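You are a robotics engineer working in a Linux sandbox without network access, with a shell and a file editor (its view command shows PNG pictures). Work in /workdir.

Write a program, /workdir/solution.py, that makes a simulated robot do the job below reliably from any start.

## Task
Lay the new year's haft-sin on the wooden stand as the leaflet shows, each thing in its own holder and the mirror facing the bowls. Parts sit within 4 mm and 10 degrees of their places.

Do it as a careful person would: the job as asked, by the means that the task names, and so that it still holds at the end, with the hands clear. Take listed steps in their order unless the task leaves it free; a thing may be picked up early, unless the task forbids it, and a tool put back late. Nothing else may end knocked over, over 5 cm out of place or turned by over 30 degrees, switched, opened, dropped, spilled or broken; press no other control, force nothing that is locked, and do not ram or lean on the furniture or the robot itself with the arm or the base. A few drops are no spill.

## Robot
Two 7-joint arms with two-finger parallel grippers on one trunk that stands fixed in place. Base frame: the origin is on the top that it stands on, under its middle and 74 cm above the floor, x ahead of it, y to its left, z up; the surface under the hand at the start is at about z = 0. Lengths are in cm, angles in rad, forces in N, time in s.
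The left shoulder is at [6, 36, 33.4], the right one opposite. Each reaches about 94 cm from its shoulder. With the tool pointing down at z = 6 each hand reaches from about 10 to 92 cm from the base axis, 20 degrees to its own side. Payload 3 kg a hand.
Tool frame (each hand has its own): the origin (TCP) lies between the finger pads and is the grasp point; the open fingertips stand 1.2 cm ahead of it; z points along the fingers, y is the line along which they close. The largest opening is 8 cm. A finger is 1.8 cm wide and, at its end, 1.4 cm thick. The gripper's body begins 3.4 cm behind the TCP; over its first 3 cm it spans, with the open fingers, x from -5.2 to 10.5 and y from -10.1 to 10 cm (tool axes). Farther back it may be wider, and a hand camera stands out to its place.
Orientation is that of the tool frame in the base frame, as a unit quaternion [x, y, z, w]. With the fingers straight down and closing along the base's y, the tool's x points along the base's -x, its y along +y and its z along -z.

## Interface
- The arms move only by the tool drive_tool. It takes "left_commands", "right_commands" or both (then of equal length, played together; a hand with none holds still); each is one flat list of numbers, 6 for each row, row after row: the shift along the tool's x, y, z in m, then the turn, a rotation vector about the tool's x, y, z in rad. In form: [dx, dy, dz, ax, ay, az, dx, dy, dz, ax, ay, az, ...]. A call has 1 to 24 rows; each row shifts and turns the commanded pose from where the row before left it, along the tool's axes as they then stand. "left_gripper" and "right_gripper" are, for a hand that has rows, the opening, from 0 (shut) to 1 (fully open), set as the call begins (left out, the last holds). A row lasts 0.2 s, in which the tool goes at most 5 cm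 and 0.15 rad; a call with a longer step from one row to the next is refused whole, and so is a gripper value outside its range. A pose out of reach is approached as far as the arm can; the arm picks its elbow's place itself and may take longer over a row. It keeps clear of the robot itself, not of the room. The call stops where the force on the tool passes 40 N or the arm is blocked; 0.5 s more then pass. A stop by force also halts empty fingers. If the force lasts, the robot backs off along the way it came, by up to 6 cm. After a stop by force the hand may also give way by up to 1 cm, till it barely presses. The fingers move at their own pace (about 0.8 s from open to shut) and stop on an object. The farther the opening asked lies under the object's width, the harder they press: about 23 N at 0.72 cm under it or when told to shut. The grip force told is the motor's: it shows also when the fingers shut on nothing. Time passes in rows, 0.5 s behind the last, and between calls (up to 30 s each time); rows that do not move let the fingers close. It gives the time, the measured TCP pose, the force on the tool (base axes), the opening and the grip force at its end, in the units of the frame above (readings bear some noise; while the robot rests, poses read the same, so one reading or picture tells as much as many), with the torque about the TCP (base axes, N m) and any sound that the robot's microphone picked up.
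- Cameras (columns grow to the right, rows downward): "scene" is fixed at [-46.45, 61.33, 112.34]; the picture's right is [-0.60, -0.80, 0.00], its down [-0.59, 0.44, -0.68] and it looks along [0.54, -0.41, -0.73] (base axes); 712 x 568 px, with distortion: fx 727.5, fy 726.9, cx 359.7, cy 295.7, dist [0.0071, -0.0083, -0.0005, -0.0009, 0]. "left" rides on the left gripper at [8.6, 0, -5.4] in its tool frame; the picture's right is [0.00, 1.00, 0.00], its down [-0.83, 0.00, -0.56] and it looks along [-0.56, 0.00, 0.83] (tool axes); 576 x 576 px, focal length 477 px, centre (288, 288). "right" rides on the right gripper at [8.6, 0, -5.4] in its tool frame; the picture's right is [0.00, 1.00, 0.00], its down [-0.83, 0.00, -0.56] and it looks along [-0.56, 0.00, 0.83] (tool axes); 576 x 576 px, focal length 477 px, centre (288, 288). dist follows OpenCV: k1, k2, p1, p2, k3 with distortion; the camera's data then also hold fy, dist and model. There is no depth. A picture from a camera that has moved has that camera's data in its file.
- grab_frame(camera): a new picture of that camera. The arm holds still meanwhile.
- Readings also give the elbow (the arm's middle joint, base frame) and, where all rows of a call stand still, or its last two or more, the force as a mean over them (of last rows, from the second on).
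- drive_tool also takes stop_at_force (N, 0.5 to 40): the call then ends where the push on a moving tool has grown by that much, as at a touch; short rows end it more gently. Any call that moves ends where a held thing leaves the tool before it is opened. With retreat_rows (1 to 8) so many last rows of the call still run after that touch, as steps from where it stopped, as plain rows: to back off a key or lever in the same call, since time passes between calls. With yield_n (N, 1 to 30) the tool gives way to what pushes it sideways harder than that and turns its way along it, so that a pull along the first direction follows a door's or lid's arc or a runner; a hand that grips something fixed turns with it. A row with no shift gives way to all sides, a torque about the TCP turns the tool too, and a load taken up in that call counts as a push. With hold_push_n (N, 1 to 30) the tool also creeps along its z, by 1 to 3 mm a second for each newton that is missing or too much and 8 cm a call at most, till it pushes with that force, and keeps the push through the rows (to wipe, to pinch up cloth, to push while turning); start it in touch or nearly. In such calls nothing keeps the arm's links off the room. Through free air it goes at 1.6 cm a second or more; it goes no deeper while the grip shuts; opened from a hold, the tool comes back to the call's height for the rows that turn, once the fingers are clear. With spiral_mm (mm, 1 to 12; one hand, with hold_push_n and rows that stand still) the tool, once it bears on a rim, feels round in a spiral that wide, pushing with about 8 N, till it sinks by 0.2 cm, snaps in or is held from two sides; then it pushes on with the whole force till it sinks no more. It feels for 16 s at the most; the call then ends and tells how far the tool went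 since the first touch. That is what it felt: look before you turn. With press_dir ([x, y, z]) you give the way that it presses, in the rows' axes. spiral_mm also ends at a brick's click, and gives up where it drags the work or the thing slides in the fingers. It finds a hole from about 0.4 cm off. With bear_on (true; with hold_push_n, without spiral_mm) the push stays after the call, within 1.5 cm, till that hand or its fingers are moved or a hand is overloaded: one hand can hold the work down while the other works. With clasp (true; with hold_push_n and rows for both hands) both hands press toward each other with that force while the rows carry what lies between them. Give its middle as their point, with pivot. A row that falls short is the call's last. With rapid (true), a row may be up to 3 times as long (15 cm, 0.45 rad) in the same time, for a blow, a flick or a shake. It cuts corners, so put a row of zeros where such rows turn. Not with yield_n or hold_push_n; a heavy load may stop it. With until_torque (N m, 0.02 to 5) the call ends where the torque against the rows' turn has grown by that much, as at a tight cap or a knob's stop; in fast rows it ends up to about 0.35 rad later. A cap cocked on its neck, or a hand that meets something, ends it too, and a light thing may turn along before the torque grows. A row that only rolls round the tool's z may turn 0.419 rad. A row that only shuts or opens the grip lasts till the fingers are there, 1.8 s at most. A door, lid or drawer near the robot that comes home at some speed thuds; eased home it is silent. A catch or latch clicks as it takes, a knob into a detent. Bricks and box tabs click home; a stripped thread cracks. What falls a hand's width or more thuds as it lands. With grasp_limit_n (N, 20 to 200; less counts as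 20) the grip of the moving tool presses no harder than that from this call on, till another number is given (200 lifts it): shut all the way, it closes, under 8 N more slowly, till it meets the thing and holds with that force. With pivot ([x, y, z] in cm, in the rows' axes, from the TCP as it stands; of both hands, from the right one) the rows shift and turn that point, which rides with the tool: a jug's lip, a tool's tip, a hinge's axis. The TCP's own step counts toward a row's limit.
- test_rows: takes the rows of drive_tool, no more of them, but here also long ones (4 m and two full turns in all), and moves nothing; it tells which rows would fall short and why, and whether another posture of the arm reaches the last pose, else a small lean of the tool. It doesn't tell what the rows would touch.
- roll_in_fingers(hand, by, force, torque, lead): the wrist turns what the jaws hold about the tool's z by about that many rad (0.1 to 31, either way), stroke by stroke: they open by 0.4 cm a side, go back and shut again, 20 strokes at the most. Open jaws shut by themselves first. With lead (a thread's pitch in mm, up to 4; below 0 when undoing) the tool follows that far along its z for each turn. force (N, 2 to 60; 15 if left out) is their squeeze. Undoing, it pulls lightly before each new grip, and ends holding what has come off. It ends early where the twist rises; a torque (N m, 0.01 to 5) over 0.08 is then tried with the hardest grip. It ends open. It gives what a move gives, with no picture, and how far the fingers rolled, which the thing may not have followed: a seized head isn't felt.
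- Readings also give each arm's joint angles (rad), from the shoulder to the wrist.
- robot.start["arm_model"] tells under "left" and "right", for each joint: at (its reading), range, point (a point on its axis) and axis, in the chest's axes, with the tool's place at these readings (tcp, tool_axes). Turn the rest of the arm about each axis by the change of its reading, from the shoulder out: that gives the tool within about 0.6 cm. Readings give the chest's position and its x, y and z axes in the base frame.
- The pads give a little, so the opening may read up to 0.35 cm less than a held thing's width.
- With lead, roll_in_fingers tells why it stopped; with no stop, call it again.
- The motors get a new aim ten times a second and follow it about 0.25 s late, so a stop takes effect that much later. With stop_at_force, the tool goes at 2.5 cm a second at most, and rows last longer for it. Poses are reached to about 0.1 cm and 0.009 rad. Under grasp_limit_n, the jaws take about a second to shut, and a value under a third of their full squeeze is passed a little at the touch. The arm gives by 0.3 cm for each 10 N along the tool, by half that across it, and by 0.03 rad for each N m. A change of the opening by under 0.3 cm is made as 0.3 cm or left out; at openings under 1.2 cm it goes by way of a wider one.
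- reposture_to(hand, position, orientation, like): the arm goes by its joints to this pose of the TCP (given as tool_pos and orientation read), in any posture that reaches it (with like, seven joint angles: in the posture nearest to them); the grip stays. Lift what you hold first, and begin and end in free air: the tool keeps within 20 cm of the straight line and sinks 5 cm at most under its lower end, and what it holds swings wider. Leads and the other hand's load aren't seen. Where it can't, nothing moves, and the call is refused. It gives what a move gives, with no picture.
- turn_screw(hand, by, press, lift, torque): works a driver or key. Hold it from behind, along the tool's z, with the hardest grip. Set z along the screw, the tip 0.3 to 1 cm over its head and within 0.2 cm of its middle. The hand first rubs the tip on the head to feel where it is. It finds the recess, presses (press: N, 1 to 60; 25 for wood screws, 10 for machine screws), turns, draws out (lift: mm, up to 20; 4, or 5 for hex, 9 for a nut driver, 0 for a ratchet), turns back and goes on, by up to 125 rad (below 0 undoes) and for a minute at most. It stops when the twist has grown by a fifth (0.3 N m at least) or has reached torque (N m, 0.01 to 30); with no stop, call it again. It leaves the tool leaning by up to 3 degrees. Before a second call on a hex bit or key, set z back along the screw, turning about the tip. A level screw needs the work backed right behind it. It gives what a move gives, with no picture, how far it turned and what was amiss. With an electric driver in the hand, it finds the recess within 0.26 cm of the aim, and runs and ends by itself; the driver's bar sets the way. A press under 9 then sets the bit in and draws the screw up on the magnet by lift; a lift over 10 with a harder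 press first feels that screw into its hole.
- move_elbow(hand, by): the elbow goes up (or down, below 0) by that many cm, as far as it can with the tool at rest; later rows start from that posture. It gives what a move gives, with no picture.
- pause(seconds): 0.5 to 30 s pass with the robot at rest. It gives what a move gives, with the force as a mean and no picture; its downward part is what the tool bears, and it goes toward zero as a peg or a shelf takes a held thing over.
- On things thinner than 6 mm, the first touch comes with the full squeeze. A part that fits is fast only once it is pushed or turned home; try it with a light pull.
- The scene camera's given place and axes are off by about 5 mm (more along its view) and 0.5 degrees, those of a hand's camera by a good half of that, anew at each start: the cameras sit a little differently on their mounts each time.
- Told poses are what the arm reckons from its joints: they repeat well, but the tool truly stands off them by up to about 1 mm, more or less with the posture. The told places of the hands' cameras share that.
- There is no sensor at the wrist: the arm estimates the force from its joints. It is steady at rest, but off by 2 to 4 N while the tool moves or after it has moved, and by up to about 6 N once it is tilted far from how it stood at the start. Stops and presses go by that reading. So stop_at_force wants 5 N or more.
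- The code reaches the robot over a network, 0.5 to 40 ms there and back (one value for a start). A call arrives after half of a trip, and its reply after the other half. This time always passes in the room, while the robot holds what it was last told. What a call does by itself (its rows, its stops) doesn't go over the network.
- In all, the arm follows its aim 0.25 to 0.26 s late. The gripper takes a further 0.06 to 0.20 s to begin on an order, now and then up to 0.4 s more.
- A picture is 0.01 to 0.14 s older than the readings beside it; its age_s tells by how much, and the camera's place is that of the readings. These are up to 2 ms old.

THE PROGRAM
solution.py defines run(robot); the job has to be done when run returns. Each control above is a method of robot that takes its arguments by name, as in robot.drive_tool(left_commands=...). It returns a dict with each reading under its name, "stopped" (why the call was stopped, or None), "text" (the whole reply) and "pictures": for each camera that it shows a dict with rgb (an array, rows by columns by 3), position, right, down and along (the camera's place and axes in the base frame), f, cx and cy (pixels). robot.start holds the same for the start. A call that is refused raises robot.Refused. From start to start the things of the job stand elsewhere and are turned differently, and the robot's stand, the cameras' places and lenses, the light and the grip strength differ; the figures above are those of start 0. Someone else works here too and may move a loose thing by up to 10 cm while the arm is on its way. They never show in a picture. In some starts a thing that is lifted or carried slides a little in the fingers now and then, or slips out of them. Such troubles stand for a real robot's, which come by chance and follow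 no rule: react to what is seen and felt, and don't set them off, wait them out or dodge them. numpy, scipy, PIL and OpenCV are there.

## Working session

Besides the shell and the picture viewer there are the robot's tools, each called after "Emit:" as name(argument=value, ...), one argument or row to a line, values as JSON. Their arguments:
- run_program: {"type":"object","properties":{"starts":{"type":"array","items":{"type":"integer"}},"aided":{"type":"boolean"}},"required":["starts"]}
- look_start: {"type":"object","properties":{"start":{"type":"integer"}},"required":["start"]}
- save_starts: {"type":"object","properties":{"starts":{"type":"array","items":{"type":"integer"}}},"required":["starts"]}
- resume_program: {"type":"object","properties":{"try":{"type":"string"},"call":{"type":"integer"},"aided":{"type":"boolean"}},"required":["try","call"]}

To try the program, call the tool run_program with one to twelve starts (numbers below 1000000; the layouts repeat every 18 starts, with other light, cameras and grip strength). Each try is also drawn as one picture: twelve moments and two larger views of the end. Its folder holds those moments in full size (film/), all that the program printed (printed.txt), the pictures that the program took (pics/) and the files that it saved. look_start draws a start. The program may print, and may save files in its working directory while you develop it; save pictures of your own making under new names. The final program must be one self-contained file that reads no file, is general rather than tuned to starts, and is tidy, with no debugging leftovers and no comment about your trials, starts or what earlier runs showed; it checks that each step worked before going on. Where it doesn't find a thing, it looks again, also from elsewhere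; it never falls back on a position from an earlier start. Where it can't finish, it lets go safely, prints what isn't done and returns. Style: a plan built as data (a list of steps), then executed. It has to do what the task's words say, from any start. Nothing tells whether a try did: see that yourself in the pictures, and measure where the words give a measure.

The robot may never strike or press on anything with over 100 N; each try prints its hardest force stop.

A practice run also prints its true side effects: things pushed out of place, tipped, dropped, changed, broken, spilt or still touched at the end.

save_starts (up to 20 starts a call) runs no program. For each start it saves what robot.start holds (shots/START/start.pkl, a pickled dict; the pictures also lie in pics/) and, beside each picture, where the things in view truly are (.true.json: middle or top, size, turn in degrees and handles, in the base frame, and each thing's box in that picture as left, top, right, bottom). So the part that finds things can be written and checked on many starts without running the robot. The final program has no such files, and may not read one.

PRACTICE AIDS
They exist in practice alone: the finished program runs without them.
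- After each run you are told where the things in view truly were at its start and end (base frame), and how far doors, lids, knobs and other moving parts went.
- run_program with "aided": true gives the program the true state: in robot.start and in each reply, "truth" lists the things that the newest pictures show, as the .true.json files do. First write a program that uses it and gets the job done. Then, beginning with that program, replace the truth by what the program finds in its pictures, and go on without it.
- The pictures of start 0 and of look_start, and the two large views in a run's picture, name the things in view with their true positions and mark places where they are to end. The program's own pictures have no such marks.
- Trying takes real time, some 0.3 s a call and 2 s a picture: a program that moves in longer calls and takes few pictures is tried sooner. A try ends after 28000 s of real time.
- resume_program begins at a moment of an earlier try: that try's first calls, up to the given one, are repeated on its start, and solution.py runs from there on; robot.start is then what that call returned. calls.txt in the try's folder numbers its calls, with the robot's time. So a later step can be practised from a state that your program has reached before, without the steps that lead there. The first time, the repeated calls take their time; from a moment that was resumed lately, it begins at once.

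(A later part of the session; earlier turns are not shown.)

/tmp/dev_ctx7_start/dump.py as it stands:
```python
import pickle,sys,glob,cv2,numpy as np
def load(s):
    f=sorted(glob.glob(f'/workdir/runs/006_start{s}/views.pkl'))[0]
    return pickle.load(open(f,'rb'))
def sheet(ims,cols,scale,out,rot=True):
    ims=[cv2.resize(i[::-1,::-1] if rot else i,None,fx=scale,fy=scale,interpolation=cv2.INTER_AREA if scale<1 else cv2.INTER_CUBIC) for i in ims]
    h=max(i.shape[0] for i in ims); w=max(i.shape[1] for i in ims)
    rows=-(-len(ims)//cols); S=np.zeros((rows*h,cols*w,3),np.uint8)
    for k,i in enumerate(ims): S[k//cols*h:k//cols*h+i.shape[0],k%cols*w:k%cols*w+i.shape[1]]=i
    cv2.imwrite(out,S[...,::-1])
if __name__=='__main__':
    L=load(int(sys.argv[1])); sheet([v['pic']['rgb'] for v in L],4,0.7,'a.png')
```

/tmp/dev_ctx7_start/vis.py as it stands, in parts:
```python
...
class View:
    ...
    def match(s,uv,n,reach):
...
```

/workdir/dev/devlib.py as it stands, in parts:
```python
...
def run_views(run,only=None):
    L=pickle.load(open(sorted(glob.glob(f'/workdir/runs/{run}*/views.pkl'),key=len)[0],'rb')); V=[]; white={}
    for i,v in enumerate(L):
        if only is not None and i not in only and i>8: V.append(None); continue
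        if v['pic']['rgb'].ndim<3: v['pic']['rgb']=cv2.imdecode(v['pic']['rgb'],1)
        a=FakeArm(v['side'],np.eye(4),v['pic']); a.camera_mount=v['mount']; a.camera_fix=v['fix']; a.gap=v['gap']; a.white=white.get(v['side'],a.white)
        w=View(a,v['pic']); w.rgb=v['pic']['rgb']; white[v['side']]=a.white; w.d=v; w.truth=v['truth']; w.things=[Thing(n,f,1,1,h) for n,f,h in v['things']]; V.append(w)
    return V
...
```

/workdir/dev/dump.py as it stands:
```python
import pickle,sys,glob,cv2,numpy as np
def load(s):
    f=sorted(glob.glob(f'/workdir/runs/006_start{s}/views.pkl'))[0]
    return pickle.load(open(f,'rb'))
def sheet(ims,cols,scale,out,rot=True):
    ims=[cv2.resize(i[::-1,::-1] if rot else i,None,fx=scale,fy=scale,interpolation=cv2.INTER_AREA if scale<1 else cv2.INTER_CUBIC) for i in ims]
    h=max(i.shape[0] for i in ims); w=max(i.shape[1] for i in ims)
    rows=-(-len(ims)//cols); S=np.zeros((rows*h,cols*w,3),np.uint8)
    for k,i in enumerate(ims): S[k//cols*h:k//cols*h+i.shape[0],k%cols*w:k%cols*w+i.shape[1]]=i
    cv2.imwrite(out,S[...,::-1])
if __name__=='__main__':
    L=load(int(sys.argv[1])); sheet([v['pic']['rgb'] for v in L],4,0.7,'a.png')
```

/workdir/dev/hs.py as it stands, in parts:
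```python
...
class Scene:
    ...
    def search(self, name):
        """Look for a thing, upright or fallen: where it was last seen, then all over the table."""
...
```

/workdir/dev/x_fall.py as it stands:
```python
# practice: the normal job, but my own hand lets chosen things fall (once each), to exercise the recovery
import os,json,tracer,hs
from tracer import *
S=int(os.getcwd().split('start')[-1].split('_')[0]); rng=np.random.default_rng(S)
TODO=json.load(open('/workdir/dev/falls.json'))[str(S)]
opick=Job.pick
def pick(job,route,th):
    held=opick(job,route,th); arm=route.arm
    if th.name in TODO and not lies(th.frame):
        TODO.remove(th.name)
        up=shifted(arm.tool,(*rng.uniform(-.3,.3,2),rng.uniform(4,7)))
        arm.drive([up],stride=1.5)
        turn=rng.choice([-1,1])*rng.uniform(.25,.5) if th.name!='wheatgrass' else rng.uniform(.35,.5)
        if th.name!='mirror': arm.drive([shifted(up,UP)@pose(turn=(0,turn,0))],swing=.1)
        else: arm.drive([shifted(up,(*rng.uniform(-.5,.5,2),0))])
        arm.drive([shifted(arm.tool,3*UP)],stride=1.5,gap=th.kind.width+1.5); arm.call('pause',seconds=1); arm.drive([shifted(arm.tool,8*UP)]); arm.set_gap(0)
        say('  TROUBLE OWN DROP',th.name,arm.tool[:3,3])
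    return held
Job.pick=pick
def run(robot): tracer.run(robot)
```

Emit:
run_program(
  starts=[110,111,112,113,114,115],
  aided=true,
)

```text
start 110: the program ran to its end; ended at 1381 s after 778 calls; force stops 0; side effects: none; picture: runs/037_start110/film.png
truly, at the start (base frame, cm): samanu bowl middle [50.0, 27.9, 2.0], turned -50.0 degrees; coin bowl middle [44.0, -37.0, 2.0], turned 57.0 degrees; oleaster bowl middle [22.8, 40.2, 2.4], turned -146.0 degrees; vinegar bowl middle [31.2, -36.3, 1.8], turned 39.0 degrees; wheatgrass bowl middle [52.4, 9.4, 4.4], turned -26.0 degrees; small apple middle [25.3, 54.8, 2.6], turned 14.0 degrees; brass mirror middle [46.1, 44.8, 9.1], turned -89.0 degrees; red taper candle middle [42.9, 51.2, 6.3], turned -89.0 degrees; blue wooden egg middle [28.2, -17.2, 2.7], turned -30.0 degrees; red taper candle middle [43.2, 38.2, 6.3], turned -89.0 degrees; yellow wooden egg middle [33.0, -25.2, 2.7], turned 92.0 degrees; leaflet middle [65.3, -25.4, 13.3], turned -86.0 degrees; egg rest middle [43.0, -21.5, 1.0], turned -90.0 degrees; candle holder middle [44.3, 44.7, 1.4], turned -89.0 degrees
truly, at the end (base frame, cm): sumac bowl middle [27.4, 26.0, 4.1], turned 51.0 degrees; samanu bowl middle [26.9, 18.0, 3.8], turned -35.0 degrees; coin bowl middle [26.5, 10.0, 3.8], turned 162.0 degrees; oleaster bowl middle [26.8, 1.9, 4.2], turned 61.0 degrees; vinegar bowl middle [27.6, -6.0, 3.6], turned -25.0 degrees; garlic bowl middle [34.5, 18.4, 4.7], turned -176.0 degrees; wheatgrass bowl middle [34.2, 10.0, 6.2], turned 114.0 degrees; small apple middle [34.6, 1.6, 4.4], turned -170.0 degrees; brass mirror middle [41.2, 10.0, 10.1], turned -90.0 degrees; red taper candle middle [40.8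, -1.5, 7.3], turned -172.0 degrees; blue wooden egg middle [35.0, 26.4, 4.6], turned 39.0 degrees; red taper candle middle [40.8, 21.5, 7.3], turned 158.0 degrees; yellow wooden egg middle [35.1, -6.5, 4.5], turned -136.0 degrees

start 111: the program ran to its end; ended at 1584 s after 689 calls; force stops 0; side effects: none; picture: runs/037_start111/film.png
truly, at the start (base frame, cm): samanu bowl middle [55.6, 26.2, 2.0], turned 176.0 degrees; coin bowl middle [13.4, 3.5, 2.0], turned -150.0 degrees; oleaster bowl middle [43.3, 71.7, 2.4], turned 78.0 degrees; garlic bowl middle [41.8, -24.0, 2.9], turned 132.0 degrees; wheatgrass bowl middle [67.6, 48.1, 4.4], turned -144.0 degrees; small apple middle [14.7, 47.6, 2.6], turned -109.0 degrees; brass mirror middle [42.2, 52.5, 9.1], turned -105.0 degrees; red taper candle middle [41.0, 59.6, 6.3], turned -105.0 degrees; red taper candle middle [37.7, 47.0, 6.3], turned -105.0 degrees; yellow wooden egg middle [49.0, -8.6, 2.7], turned 70.0 degrees; leaflet middle [65.1, -8.1, 13.3], turned -86.0 degrees; candle holder middle [40.5, 53.0, 1.4], turned -105.0 degrees; egg rest middle [43.0, -11.5, 1.0], turned -90.0 degrees; wooden stand middle [33.2, 20.0, 2.1], turned -90.0 degrees
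truly, at the end (base frame, cm): sumac bowl middle [19.3, -23.6, 2.3], turned -63.0 degrees; samanu bowl middle [55.6, 26.2, 2.0], turned 176.0 degrees; coin bowl middle [13.4, 3.5, 2.0], turned -150.0 degrees; oleaster bowl middle [43.3, 71.7, 2.4], turned 78.0 degrees; vinegar bowl middle [16.2, 17.2, 1.8], turned 44.0 degrees; wheatgrass bowl middle [72.7, 43.5, 2.8], turned -53.0 degrees; small apple middle [14.7, 47.6, 2.6], turned -109.0 degrees; brass mirror middle [41.2, 20.0, 10.1], turned -90.0 degrees; red taper candle middle [40.8, 8.5, 7.3], turned 168.0 degrees; blue wooden egg middle [23.1, -6.9, 2.7], turned -33.0 degrees; red taper candle middle [40.8, 31.5, 7.3], turned -128.0 degrees
Stopped: the wheatgrass does not come to sit in the back middle ring.
Not done: step 4, the wheatgrass into the back middle ring.
Not done: step 5, the apple into the back right ring.
Not done: step 5, the garlic into the back left ring.
Not done: step 6, the yellow egg into the right cup.
Not done: step 6, the blue egg into the left cup.
Not done: step 7, the samanu into the second front ring.
Not done: step 7, the sumac into the first front ring.
Not done: step 8, the vinegar into the fifth front ring.
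Not done: step 8, the oleaster into the fourth front ring.
Not done: step 8, the coins into the third front ring.

start 112: the program ran to its end; ended at 1473 s after 859 calls; force stops 0; side effects: none; picture: runs/037_start112/film.png
truly, at the start (base frame, cm): sumac bowl middle [29.5, -18.7, 2.3], turned -83.0 degrees; samanu bowl middle [26.2, 43.5, 2.0], turned 97.0 degrees; oleaster bowl middle [12.8, 13.2, 2.4], turned -57.0 degrees; vinegar bowl middle [42.3, -36.9, 1.8], turned 118.0 degrees; garlic bowl middle [30.6, -31.2, 2.9], turned -15.0 degrees; wheatgrass bowl middle [58.2, 27.9, 4.4], turned 138.0 degrees; small apple middle [41.0, 62.2, 2.6], turned -171.0 degrees; brass mirror middle [43.5, 43.4, 9.1], turned -84.0 degrees; red taper candle middle [39.8, 49.6, 6.3], turned -84.0 degrees; blue wooden egg middle [54.1, 2.1, 2.7], turned -15.0 degrees; red taper candle middle [41.1, 36.7, 6.3], turned -84.0 degrees; yellow wooden egg middle [17.4, -11.5, 2.7], turned -145.0 degrees; candle holder middle [41.7, 43.3, 1.4], turned -84.0 degrees; leaflet middle [60.5, -27.9, 13.3], turned -84.0 degrees; egg rest middle [43.0, -21.5, 1.0], turned -90.0 degrees; wooden stand middle [33.2, 10.0, 2.1], turned -90.0 degrees
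truly, at the end (base frame, cm): sumac bowl middle [27.6, 26.1, 4.1], turned -135.0 degrees; samanu bowl middle [26.8, 18.0, 3.8], turned 39.0 degrees; coin bowl middle [26.4, 10.1, 3.8], turned 56.0 degrees; oleaster bowl middle [26.9, 1.9, 4.2], turned -97.0 degrees; vinegar bowl middle [27.5, -6.0, 3.6], turned 107.0 degrees; garlic bowl middle [34.5, 18.5, 4.7], turned -60.0 degrees; wheatgrass bowl middle [34.2, 10.1, 6.2], turned -102.0 degrees; small apple middle [34.5, 1.6, 4.4], turned -59.0 degrees; brass mirror middle [41.2, 10.1, 10.1], turned -90.0 degrees; red taper candle middle [40.9, -1.5, 7.3], turned 167.0 degrees; blue wooden egg middle [35.1, 26.6, 4.5], turned 134.0 degrees; red taper candle middle [40.8, 21.6, 7.3], turned 140.0 degrees; yellow wooden egg middle [35.1, -6.4, 4.5], turned -140.0 degrees

start 113: the program ran to its end; ended at 1555 s after 891 calls; force stops 0; side effects: none; picture: runs/037_start113/film.png
truly, at the start (base frame, cm): sumac bowl middle [10.1, -8.9, 2.3], turned -145.0 degrees; samanu bowl middle [36.7, 24.8, 2.0], turned 44.0 degrees; coin bowl middle [30.4, -45.9, 2.0], turned 70.0 degrees; oleaster bowl middle [13.5, 19.2, 2.4], turned 95.0 degrees; vinegar bowl middle [8.7, -20.7, 1.8], turned -32.0 degrees; garlic bowl middle [35.1, -34.9, 2.9], turned 173.0 degrees; wheatgrass bowl middle [25.6, 38.7, 4.4], turned -18.0 degrees; small apple middle [35.1, 38.7, 2.6], turned -112.0 degrees; brass mirror middle [51.6, 27.9, 9.1], turned -123.0 degrees; red taper candle middle [52.6, 34.9, 6.3], turned -123.0 degrees; blue wooden egg middle [48.7, -52.7, 2.7], turned -124.0 degrees; red taper candle middle [45.6, 24.0, 6.3], turned -123.0 degrees; yellow wooden egg middle [52.6, -10.7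, 2.7], turned -152.0 degrees; candle holder middle [50.1, 28.8, 1.4], turned -123.0 degrees; leaflet middle [65.6, -39.1, 13.3], turned -90.0 degrees; wooden stand middle [33.2, -5.0, 2.1], turned -90.0 degrees
truly, at the end (base frame, cm): sumac bowl middle [27.5, 10.9, 4.1], turned -170.0 degrees; samanu bowl middle [26.9, 3.1, 3.8], turned 52.0 degrees; coin bowl middle [26.5, -4.9, 3.8], turned -97.0 degrees; vinegar bowl middle [27.6, -21.1, 3.6], turned -104.0 degrees; small apple middle [34.4, -13.5, 4.4], turned 104.0 degrees; brass mirror middle [41.2, -5.0, 10.1], turned -90.0 degrees; red taper candle middle [40.8, -16.6, 7.3], turned 170.0 degrees; blue wooden egg middle [35.1, 11.5, 4.5], turned -48.0 degrees; yellow wooden egg middle [34.9, -21.4, 4.5], turned -165.0 degrees

start 114: the program ran to its end; ended at 1628 s after 939 calls; force stops 0; side effects: none; picture: runs/037_start114/film.png
truly, at the start (base frame, cm): sumac bowl middle [23.5, -18.1, 2.3], turned 86.0 degrees; samanu bowl middle [13.6, 57.4, 2.0], turned -4.0 degrees; coin bowl middle [35.0, -38.4, 2.0], turned -109.0 degrees; oleaster bowl middle [26.9, 38.0, 2.4], turned -167.0 degrees; vinegar bowl middle [32.0, -16.4, 1.8], turned -103.0 degrees; garlic bowl middle [12.9, -12.2, 2.9], turned -100.0 degrees; wheatgrass bowl middle [32.0, 59.5, 4.4], turned 135.0 degrees; small apple middle [53.4, 27.4, 2.6], turned -4.0 degrees; brass mirror middle [41.1, 41.7, 9.1], turned -80.0 degrees; red taper candle middle [37.0, 47.6, 6.3], turned -80.0 degrees; blue wooden egg middle [11.0, 1.1, 2.7], turned 117.0 degrees; red taper candle middle [39.3, 34.8, 6.3], turned -80.0 degrees; yellow wooden egg middle [21.6, -33.8, 2.7], turned 114.0 degrees; candle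 holder middle [39.3, 41.4, 1.4], turned -80.0 degrees; leaflet middle [62.5, -15.0, 13.3], turned -81.0 degrees; wooden stand middle [33.2, 10.0, 2.1], turned -90.0 degrees
truly, at the end (base frame, cm): sumac bowl middle [27.5, 26.0, 4.1], turned 46.0 degrees; samanu bowl middle [26.8, 18.0, 3.8], turned -116.0 degrees; coin bowl middle [26.4, 9.9, 3.8], turned -65.0 degrees; oleaster bowl middle [26.8, 2.1, 4.2], turned 41.0 degrees; vinegar bowl middle [27.5, -6.0, 3.6], turned -94.0 degrees; garlic bowl middle [34.5, 18.6, 4.7], turned 64.0 degrees; wheatgrass bowl middle [34.2, 10.0, 6.2], turned 15.0 degrees; small apple middle [34.5, 1.5, 4.4], turned -112.0 degrees; brass mirror middle [41.2, 10.0, 10.1], turned -90.0 degrees; red taper candle middle [40.8, -1.4, 7.3], turned -152.0 degrees; blue wooden egg middle [35.0, 26.4, 4.5], turned 139.0 degrees; red taper candle middle [40.8, 21.5, 7.3], turned -87.0 degrees; yellow wooden egg middle [34.9, -6.4, 4.5], turned -83.0 degrees

start 115: the program ran to its end; ended at 1916 s after 865 calls; force stops 0; side effects: none; picture: runs/037_start115/film.png
truly, at the start (base frame, cm): sumac bowl middle [30.3, -22.2, 2.3], turned 42.0 degrees; samanu bowl middle [5.4, 16.1, 2.0], turned -12.0 degrees; oleaster bowl middle [63.9, 37.2, 2.4], turned -26.0 degrees; vinegar bowl middle [15.1, 2.4, 1.8], turned -96.0 degrees; garlic bowl middle [34.6, -32.1, 2.9], turned -91.0 degrees; wheatgrass bowl middle [26.8, 38.9, 4.4], turned 168.0 degrees; small apple middle [18.3, 45.8, 2.6], turned -68.0 degrees; brass mirror middle [44.9, 35.9, 9.1], turned -88.0 degrees; red taper candle middle [41.7, 42.3, 6.3], turned -88.0 degrees; red taper candle middle [42.2, 29.3, 6.3], turned -88.0 degrees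; yellow wooden egg middle [48.1, -18.9, 2.7], turned -83.0 degrees; leaflet middle [64.1, -20.7, 13.3], turned -94.0 degrees; candle holder middle [43.1, 35.8, 1.4], turned -88.0 degrees; egg rest middle [43.0, -26.5, 1.0], turned -90.0 degrees; wooden stand middle [33.2, 5.0, 2.1], turned -90.0 degrees
truly, at the end (base frame, cm): sumac bowl middle [30.3, -22.2, 2.3], turned 42.0 degrees; samanu bowl middle [5.4, 16.1, 2.0], turned -12.0 degrees; coin bowl middle [22.6, -35.3, 2.0], turned -67.0 degrees; oleaster bowl middle [63.9, 37.2, 2.4], turned -26.0 degrees; vinegar bowl middle [15.1, 2.4, 1.8], turned -96.0 degrees; wheatgrass bowl middle [17.8, 28.1, 2.8], turned 141.0 degrees; small apple middle [18.3, 45.8, 2.6], turned -68.0 degrees; brass mirror middle [41.2, 5.0, 10.1], turned -90.0 degrees; red taper candle middle [40.8, -6.5, 7.3], turned -163.0 degrees; blue wooden egg middle [7.4, -19.1, 2.7], turned -126.0 degrees; red taper candle middle [40.8, 16.5, 7.3], turned -91.0 degrees; yellow wooden egg middle [48.1, -18.9, 2.7], turned -83.0 degrees
Stopped: the wheatgrass does not come to sit in the back middle ring.
Not done: step 4, the wheatgrass into the back middle ring.
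Not done: step 5, the apple into the back right ring.
Not done: step 5, the garlic into the back left ring.
Not done: step 6, the yellow egg into the right cup.
Not done: step 6, the blue egg into the left cup.
Not done: step 7, the samanu into the second front ring.
Not done: step 7, the sumac into the first front ring.
Not done: step 8, the vinegar into the fifth front ring.
Not done: step 8, the oleaster into the fourth front ring.
Not done: step 8, the coins into the third front ring.
```

```bash
cd /workdir; cat > dev/sm2.sh <<'E'
#!/bin/bash
# one line per run: troubles, finds, moves
for d in /workdir/runs/$1_*; do awk -v d=$(basename $d) '/TROUBLE/ && !/refused/ && !/has slipped/ {t=$0; sub(/ t [0-9].*/,"",t); sub(/ *TROUBLE /,"",t); gsub(/the /,"",t); t=substr(t,1,34); if(t!=lt) out=out " | " t; lt=t} /has slipped/ {out=out " SLIP"} /FOUND/ {s=$0; match(s,/tilt [0-9]+/); f=substr(s,RSTART+5,RLENGTH-5); match(s,/truetilt [0-9]+/); out=out " F" f "/" substr(s,RSTART+9,RLENGTH-9)} /MAKE WAY/ {out=out " MW"} /NOT SEATED/ {out=out " ns"} /stopped/ && !/TROUBLE/ && !/it sank/ {out=out " STOP"} /VERDICT/ {v=substr($0,1,90)} /^END/ {e=$0} END{print d, v, e; print "    " substr(out,1,520)}' $d/trace.txt; done
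E
chmod +x dev/sm2.sh; dev/sm2.sh 037
```

```text
037_start110 VERDICT ok [33.2, 10.0, 2.1] END t 1381.2 cpu 182 views 129 MB 450
     | OWN DROP candle [43.53 38.27 26.94 SLIP F77/77 | OWN DROP apple [25.66 54.49 20.96] SLIP F0/0 MW | OWN DROP yellow egg [ 33.12 -25.41 SLIP F98/99 MW F46/46 MW F14/14
037_start111 VERDICT BAD [33.2, 20.0, 2.1] wheatgrass [38.5 23.5 -2.3] tilt 93 apple [-19.8  36.1  -1.8 END t 1583.7 cpu 1028 views 156 MB 428
     | OWN DROP wheatgrass [67.18 48.13 2 SLIP F92/93 MW | no arm can bring wheatgrass to its F91/93 MW F91/93 MW F91/93 MW F91/93 MW F92/93 MW F92/93 MW F91/93 MW F91/93 MW F92/93 MW F96/93 MW F92/93 MW F92/93 MW F91/93 | DEADEND wheatgrass does not come t
037_start112 VERDICT ok [33.2, 10.0, 2.1] END t 1472.7 cpu 203 views 150 MB 430
     | OWN DROP candle [40.79 36.87 27.14 SLIP F90/90 ns | OWN DROP garlic [ 30.49 -30.89  20 SLIP F61/60 MW F0/0 | left hand did not arrive: stopped  F0/0 | OWN DROP blue egg [54.21  1.9  21. SLIP F99/99 MW F31/30 | left hand did not arrive: stopped  F0/0
037_start113 VERDICT ok [33.2, -5.0, 2.1] END t 1555.0 cpu 201 views 157 MB 489
     | OWN DROP wheatgrass [25.32 39.07 1 SLIP F92/93 MW F0/0 | OWN DROP apple [35.02 38.97 20.29] SLIP F0/0 | left hand did not arrive: stopped  F0/0 | OWN DROP yellow egg [ 52.96 -10.83 SLIP F99/99 MW F66/66 MW F18/19
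037_start114 VERDICT ok [33.2, 10.0, 2.1] END t 1627.7 cpu 223 views 175 MB 404
     ns ns ns ns ns ns ns ns | mirror does not go down into its p | OWN DROP candle [39.16 34.53 26.16 SLIP F90/90 | apple is not under hand F0/0 | OWN DROP yellow egg [ 22.12 -33.65 SLIP F99/99 MW F17/16 | OWN DROP blue egg [11.08  0.93 18. SLIP F35/34 MW F0/0
037_start115 VERDICT BAD [33.2, 5.0, 2.1] wheatgrass [-16.4  23.1  -3.1] tilt 93 apple [-16.2  49.3  -1 END t 1916.4 cpu 1462 views 225 MB 442
     | wheatgrass is not under hand F94/93 MW | no arm can bring wheatgrass to its F90/93 MW F91/93 MW F92/93 MW F92/93 MW F92/93 MW F90/93 MW F91/93 MW F90/93 MW F91/93 MW F89/93 MW F90/93 MW F90/93 MW F90/93 | DEADEND wheatgrass does not come t
```

```bash
cd /workdir; grep FOUND runs/037_start111/trace.txt | head -2 | cut -c1-120; grep FOUND runs/037_start115/trace.txt | head -2 | cut -c1-120; awk '/LAY mirror/{n++} n>=1 && n<=2' runs/037_start114/trace.txt | awk '/LAY candle/{exit} {print}' | grep -E "route|held|sight_in_hand|touch|watch|pick|stand a" | cut -c1-170 | head -64
```

```text
  FOUND [72.75 43.5   2.81] tilt 92 az 37 q1.00 a0.73 err [0.05 0.   0.54] truetilt 93 v 36
  FOUND [72.73 43.59  2.79] tilt 91 az 39 q1.00 a0.83 err [0.03 0.09 0.5 ] truetilt 93 v 45
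  FOUND [17.83 28.    2.77] tilt 94 az -128 q1.00 a0.64 err [ 0.03 -0.1   1.33] truetilt 93 v 41
  FOUND [17.86 27.98  2.89] tilt 90 az -126 q1.00 a0.67 err [ 0.06 -0.12  1.39] truetilt 93 v 53
  route mirror ('left', array([ 41.02,  41.83,  26.3 , -79.72,   0.  ]), array([ 41.19,  10.1 ,  26.3 , -89.93,   0.  ]), np.float64(5.4), 14.2, 0.0) cpu 10
   v[17] pick mirror q0.81 a0.85 change [-0.11  0.18 -0.    0.    0.3  -0.32] tilt 0.2 err [-0.12  0.2  -0.  ] truetilt 0
  held [-0.01 -0.   14.16] gap 0.82
  watch True [(30, 28)]
   v[19, 18] sight_in_hand mirror q0.78 a0.55 change [ 0.15  0.07 -0.07 -0.24  0.1   0.37] tilt 0.0 err [0.04 0.08 2.26] truetilt 0
   v[19, 18] sight_in_hand mirror q0.78 a0.55 change [ 0.18  0.09 -0.1  -0.16  0.42  0.77] tilt 0.4 err [0.07 0.08 2.23] truetilt 0
   touch miss [ 0.05 -0.05  2.41] gap 0.78 NOT SEATED
  watch True [(15, 28), (45, 47)]
   v[22, 20, 21] sight_in_hand mirror q0.66 a0.49 change [ 0.13  0.05 -0.05 -0.42 -0.08 -0.01] tilt 0.3 err [-0.04  0.1   2.31] truetilt 0
   v[22, 20, 21] sight_in_hand mirror q0.69 a0.53 change [ 0.24 -0.13  0.55  0.64  0.61 -0.08] tilt 1.0 err [-0.11  0.06  2.91] truetilt 0
   touch miss [0.05 0.02 2.38] gap 0.78 NOT SEATED
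  watch True [(30, 28), (150, 57)]
   v[25, 23, 24] sight_in_hand mirror q0.74 a0.52 change [ 0.14  0.01  0.01 -0.63 -0.18 -0.65] tilt 0.2 err [-0.1   0.1   2.44] truetilt 0
   v[25, 23, 24] sight_in_hand mirror q0.71 a0.50 change [ 0.18 -0.13  0.53  0.9  -0.    0.06] tilt 1.4 err [-0.08  0.08  2.96] truetilt 0
   touch miss [-0.07  0.02  2.39] gap 0.78 NOT SEATED
  watch True [(30, 28), (150, 57)]
   v[28, 26, 27] sight_in_hand mirror q0.64 a0.47 change [ 0.12  0.01 -0.01 -0.74 -0.22 -0.65] tilt 0.8 err [-0.14  0.06  2.34] truetilt 0
   v[28, 26, 27] sight_in_hand mirror q0.69 a0.51 change [-0.06 -0.03 -0.18 -0.99 -1.53 -1.24] tilt 1.6 err [-0.2   0.1   2.17] truetilt 0
   touch miss [ 0.06 -0.02  4.17] gap 0.78 NOT SEATED
  watch True [(30, 28), (150, 57)]
   v[31, 29, 30] sight_in_hand mirror q0.68 a0.50 change [ 0.12 -0.01  0.01 -0.54 -0.23 -0.63] tilt 0.3 err [-0.11  0.13  2.38] truetilt 1
   v[31, 29, 30] sight_in_hand mirror q0.72 a0.53 change [ 0.27 -0.02 -0.14 -0.93  0.33 -0.37] tilt 0.4 err [-0.17  0.04  2.23] truetilt 1
   touch miss [ 0.02 -0.05  4.17] gap 0.78 NOT SEATED
  watch True [(30, 28), (150, 57)]
   v[34, 32, 33] sight_in_hand mirror q0.64 a0.49 change [ 0.13 -0.01  0.01 -0.62 -0.26 -0.77] tilt 0.8 err [-0.06  0.12  2.4 ] truetilt 0
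   v[34, 32, 33] sight_in_hand mirror q0.68 a0.48 change [ 0.06 -0.03 -0.15 -0.9  -0.83 -1.19] tilt 1.0 err [-0.11  0.14  2.24] truetilt 0
   touch miss [ 0.2  -0.02  4.14] gap 0.78 NOT SEATED
  watch True [(30, 28), (150, 57)]
   v[37, 35, 36] sight_in_hand mirror q0.67 a0.49 change [ 0.14 -0.    0.04 -0.67 -0.11 -0.74] tilt 0.5 err [-0.1   0.11  2.36] truetilt 1
   v[37, 35, 36] sight_in_hand mirror q0.72 a0.52 change [ 0.26 -0.03 -0.11 -0.91 -0.01 -0.39] tilt 0.5 err [-0.15 -0.    2.21] truetilt 1
   touch miss [-0.08  0.07  4.09] gap 0.78 NOT SEATED
  watch True [(30, 28), (150, 57)]
   v[40, 38, 39] sight_in_hand mirror q0.70 a0.54 change [ 0.19  0.01  0.06 -0.68  0.41  0.15] tilt 0.0 err [-0.14  0.04  2.44] truetilt 1
   v[40, 38, 39] sight_in_hand mirror q0.68 a0.53 change [ 0.22  0.01  0.06 -0.7   0.66  0.17] tilt 0.5 err [-0.14  0.03  2.44] truetilt 1
   touch miss [-0.06 -0.    2.36] gap 0.78 NOT SEATED
   v41 stand a0.86 [ 0.02 -0.02  0.  ]
   v41 stand a0.86 [0.01 0.   0.  ]
  route mirror ('left', array([ 40.95,  41.89,  26.31, -80.29,   0.  ]), array([ 41.19,  10.1 ,  26.31, -89.93,   0.  ]), np.float64(5.5), 14.2, 0.0) cpu 34
   v[46] pick mirror q0.75 a0.84 change [ 0.08  0.01  0.    0.   -0.4   0.41] tilt 0.0 err [-0.06  0.1  -0.  ] truetilt 0
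  held [ 0.04  0.   14.17] gap 0.82
  watch True [(30, 28)]
   v[48, 47] sight_in_hand mirror q1.00 a0.88 change [ 0.13 -0.01 -0.    0.19  0.05  0.33] tilt 0.5 err [-0.02  0.08 -0.05] truetilt 0
   v[48, 47] sight_in_hand mirror q1.00 a0.88 change [ 0.14 -0.01 -0.01  0.25  0.09  0.41] tilt 0.6 err [-0.02  0.08 -0.06] truetilt 0
   touch miss [ 0.03 -0.02  0.04] gap 0.82 seated
```

```bash
cd /workdir/dev; export OMP_NUM_THREADS=1 OPENBLAS_NUM_THREADS=1; python - <<'E'
from devlib import *
import re
ims=[]
for r in ('037_start111','037_start115'):
    t=open(f'/workdir/runs/{r}/trace.txt').read(); n=int(re.search(r'FOUND.* v (\d+)',t).group(1))
    V=run_views(r,only=range(n-4,n+1))
    ims+=[V[i].rgb[::-1,::-1].copy() for i in (n-3,n-1,n)]
sheet(ims,3,.75,'a.png')
E
```

```text
(no output)
```

View /workdir/dev/a.png

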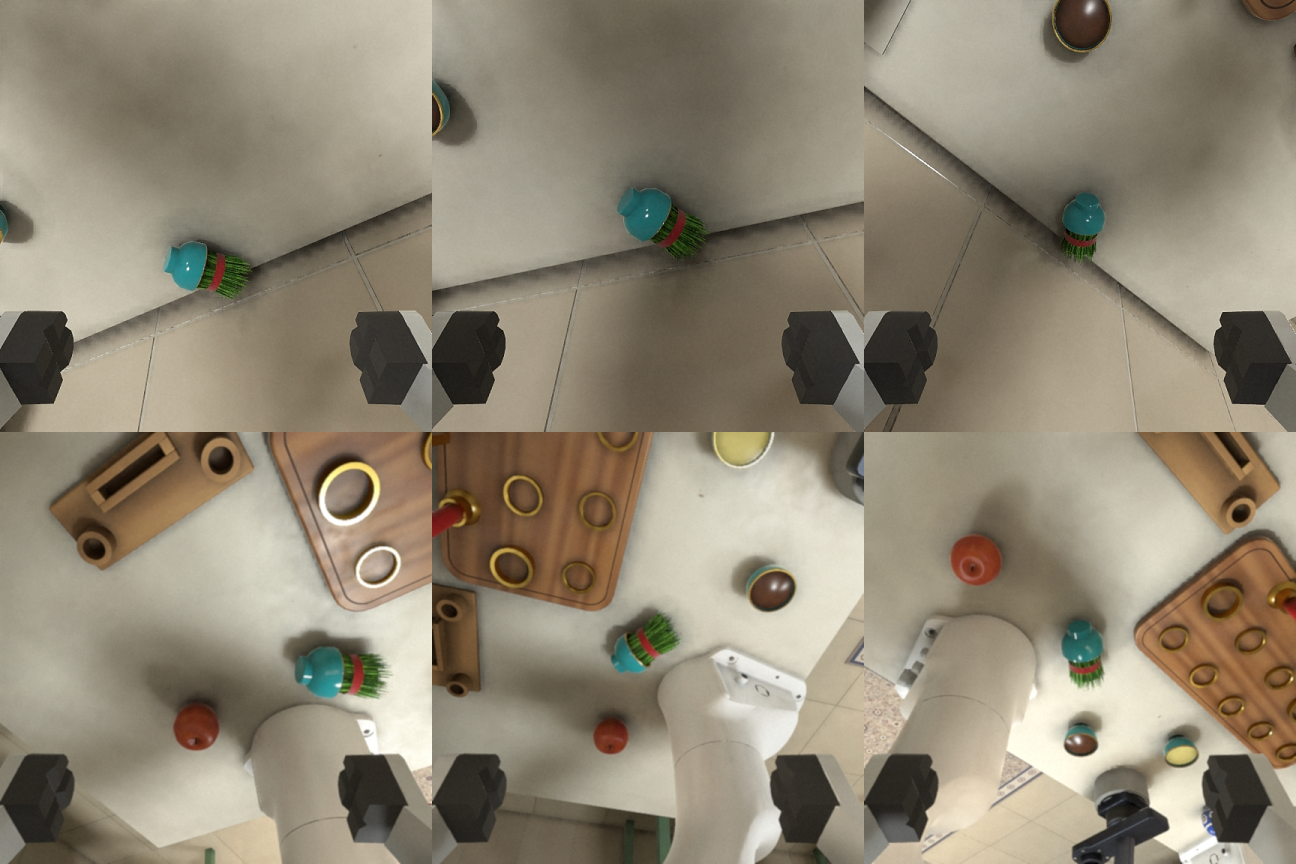

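```bash
cd /workdir; ls dev; wc -l dev/p*.py dev/hs.py; cat solution.py | head; awk 'length>110{print FILENAME": "FNR}' dev/p*.py
```

```text
[ctx9] bowls: real play ~0.1-0.12, first touch enters only 60%; garlic topples if released on rim. prior z (from grasp) good to 0.05, fitted z/tilt is noise; bottom touch <0.15, rim >0.4. t_touch.py/t_touch2.py stats
[ctx9] other 025 issues: s13 garlic lost at (32,34) search very long; s9 left arm NO TRAVEL to PARKED from [-0.24 1.08 1.86 2.39 -1.67 1.93 -0.98]; right arm refusals for postures with q3~1.3,q2~-1.2; s8 garlic search matched apple
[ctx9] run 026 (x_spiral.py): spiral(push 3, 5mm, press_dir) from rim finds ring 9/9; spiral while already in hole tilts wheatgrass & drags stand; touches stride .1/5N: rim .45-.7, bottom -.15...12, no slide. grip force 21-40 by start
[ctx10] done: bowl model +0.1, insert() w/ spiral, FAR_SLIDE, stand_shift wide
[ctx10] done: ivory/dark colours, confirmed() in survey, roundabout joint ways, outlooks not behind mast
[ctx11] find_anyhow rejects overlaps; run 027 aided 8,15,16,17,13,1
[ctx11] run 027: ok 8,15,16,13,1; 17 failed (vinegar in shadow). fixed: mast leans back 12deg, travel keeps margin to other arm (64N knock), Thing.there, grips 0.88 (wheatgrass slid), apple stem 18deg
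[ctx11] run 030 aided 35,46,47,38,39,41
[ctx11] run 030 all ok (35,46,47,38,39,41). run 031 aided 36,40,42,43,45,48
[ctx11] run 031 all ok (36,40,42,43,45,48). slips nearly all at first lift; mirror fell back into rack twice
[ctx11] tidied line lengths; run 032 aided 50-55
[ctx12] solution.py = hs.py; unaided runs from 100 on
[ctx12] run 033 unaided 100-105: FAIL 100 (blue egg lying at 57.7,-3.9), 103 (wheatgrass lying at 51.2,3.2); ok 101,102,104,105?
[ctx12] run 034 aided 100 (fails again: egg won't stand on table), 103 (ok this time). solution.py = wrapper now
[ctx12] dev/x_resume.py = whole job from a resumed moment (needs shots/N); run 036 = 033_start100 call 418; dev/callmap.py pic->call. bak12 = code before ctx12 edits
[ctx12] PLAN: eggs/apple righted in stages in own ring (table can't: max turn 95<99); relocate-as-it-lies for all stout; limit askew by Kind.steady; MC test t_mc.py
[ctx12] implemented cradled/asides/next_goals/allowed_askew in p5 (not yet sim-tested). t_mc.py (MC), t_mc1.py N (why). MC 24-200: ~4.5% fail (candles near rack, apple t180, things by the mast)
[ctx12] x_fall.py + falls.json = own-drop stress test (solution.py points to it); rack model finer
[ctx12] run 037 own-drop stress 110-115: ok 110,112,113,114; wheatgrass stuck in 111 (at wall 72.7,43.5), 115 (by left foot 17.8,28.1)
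__pycache__
a.png
a.txt
attempts.txt
b.png
b.txt
ba.py
ba1.npy
ba1.py
ba2.py
ba3.py
bak11
bak12
bak9
base.py
build.sh
callmap.py
devlib.py
dump.py
ed.py
fallen.pkl
fallen_fit.pkl
falls.json
fx.pkl
fx_old.pkl
h1.pkl
h2.pkl
hs.py
hs_old.py
kin.py
lay.pkl
leaf.py
m0.png
m1.png
m2.png
mc1.txt
mc2.txt
mk_fallen.py
mk_post.py
mk_survey.py
mont.py
o1.txt
o2.txt
p1_shapes.py
p2_arm.py
p3_sight.py
p4_find.py
p5_old.txt
p5_route.py
p6_old.txt
p6_older.txt
p6_scene.py
p7_job.py
post.pkl
rect.py
shapefit.py
sheet.py
sm.sh
sm2.sh
sv
t1.py
t_apple.py
t_back.py
t_board.py
t_c2.py
t_c3.py
t_cal.py
t_cal2.py
t_close.py
t_col.py
t_col2.py
t_colstat.py
t_comp.py
t_dbg.py
t_egg.py
t_fall.py
t_false.py
t_find.py
t_fing.py
t_foot.py
t_foot2.py
t_fplan.py
t_fwhy.py
t_g.py
t_garlic.py
t_hand2.py
t_hand3.py
t_inhand.py
t_leaf.py
t_links.py
t_mc.py
t_mc1.py
t_mc2.py
t_mir.py
t_pad.py
t_park.py
t_plan.py
t_post.py
t_post2.py
t_push.py
t_rack.py
t_ref.py
t_rim.py
t_shapes.py
t_show.py
t_slid.py
t_stem.py
t_survey.py
t_touch.py
t_touch2.py
t_w3.py
t_watch.py
t_watch2.py
t_why.py
t_zfit.py
touch.pkl
tracer.py
vis.py
wrapper.py
x_drop.py
x_fall.py
x_peek.py
x_resume.py
x_spiral.py
   447 dev/p1_shapes.py
   281 dev/p2_arm.py
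   246 dev/p3_sight.py
   231 dev/p4_find.py
   338 dev/p5_route.py
   253 dev/p6_scene.py
   291 dev/p7_job.py
  2087 dev/hs.py
  4174 total
import sys; sys.path.insert(0,'/workdir/dev')
from x_fall import run
dev/p5_route.py: 15
dev/p5_route.py: 333
```

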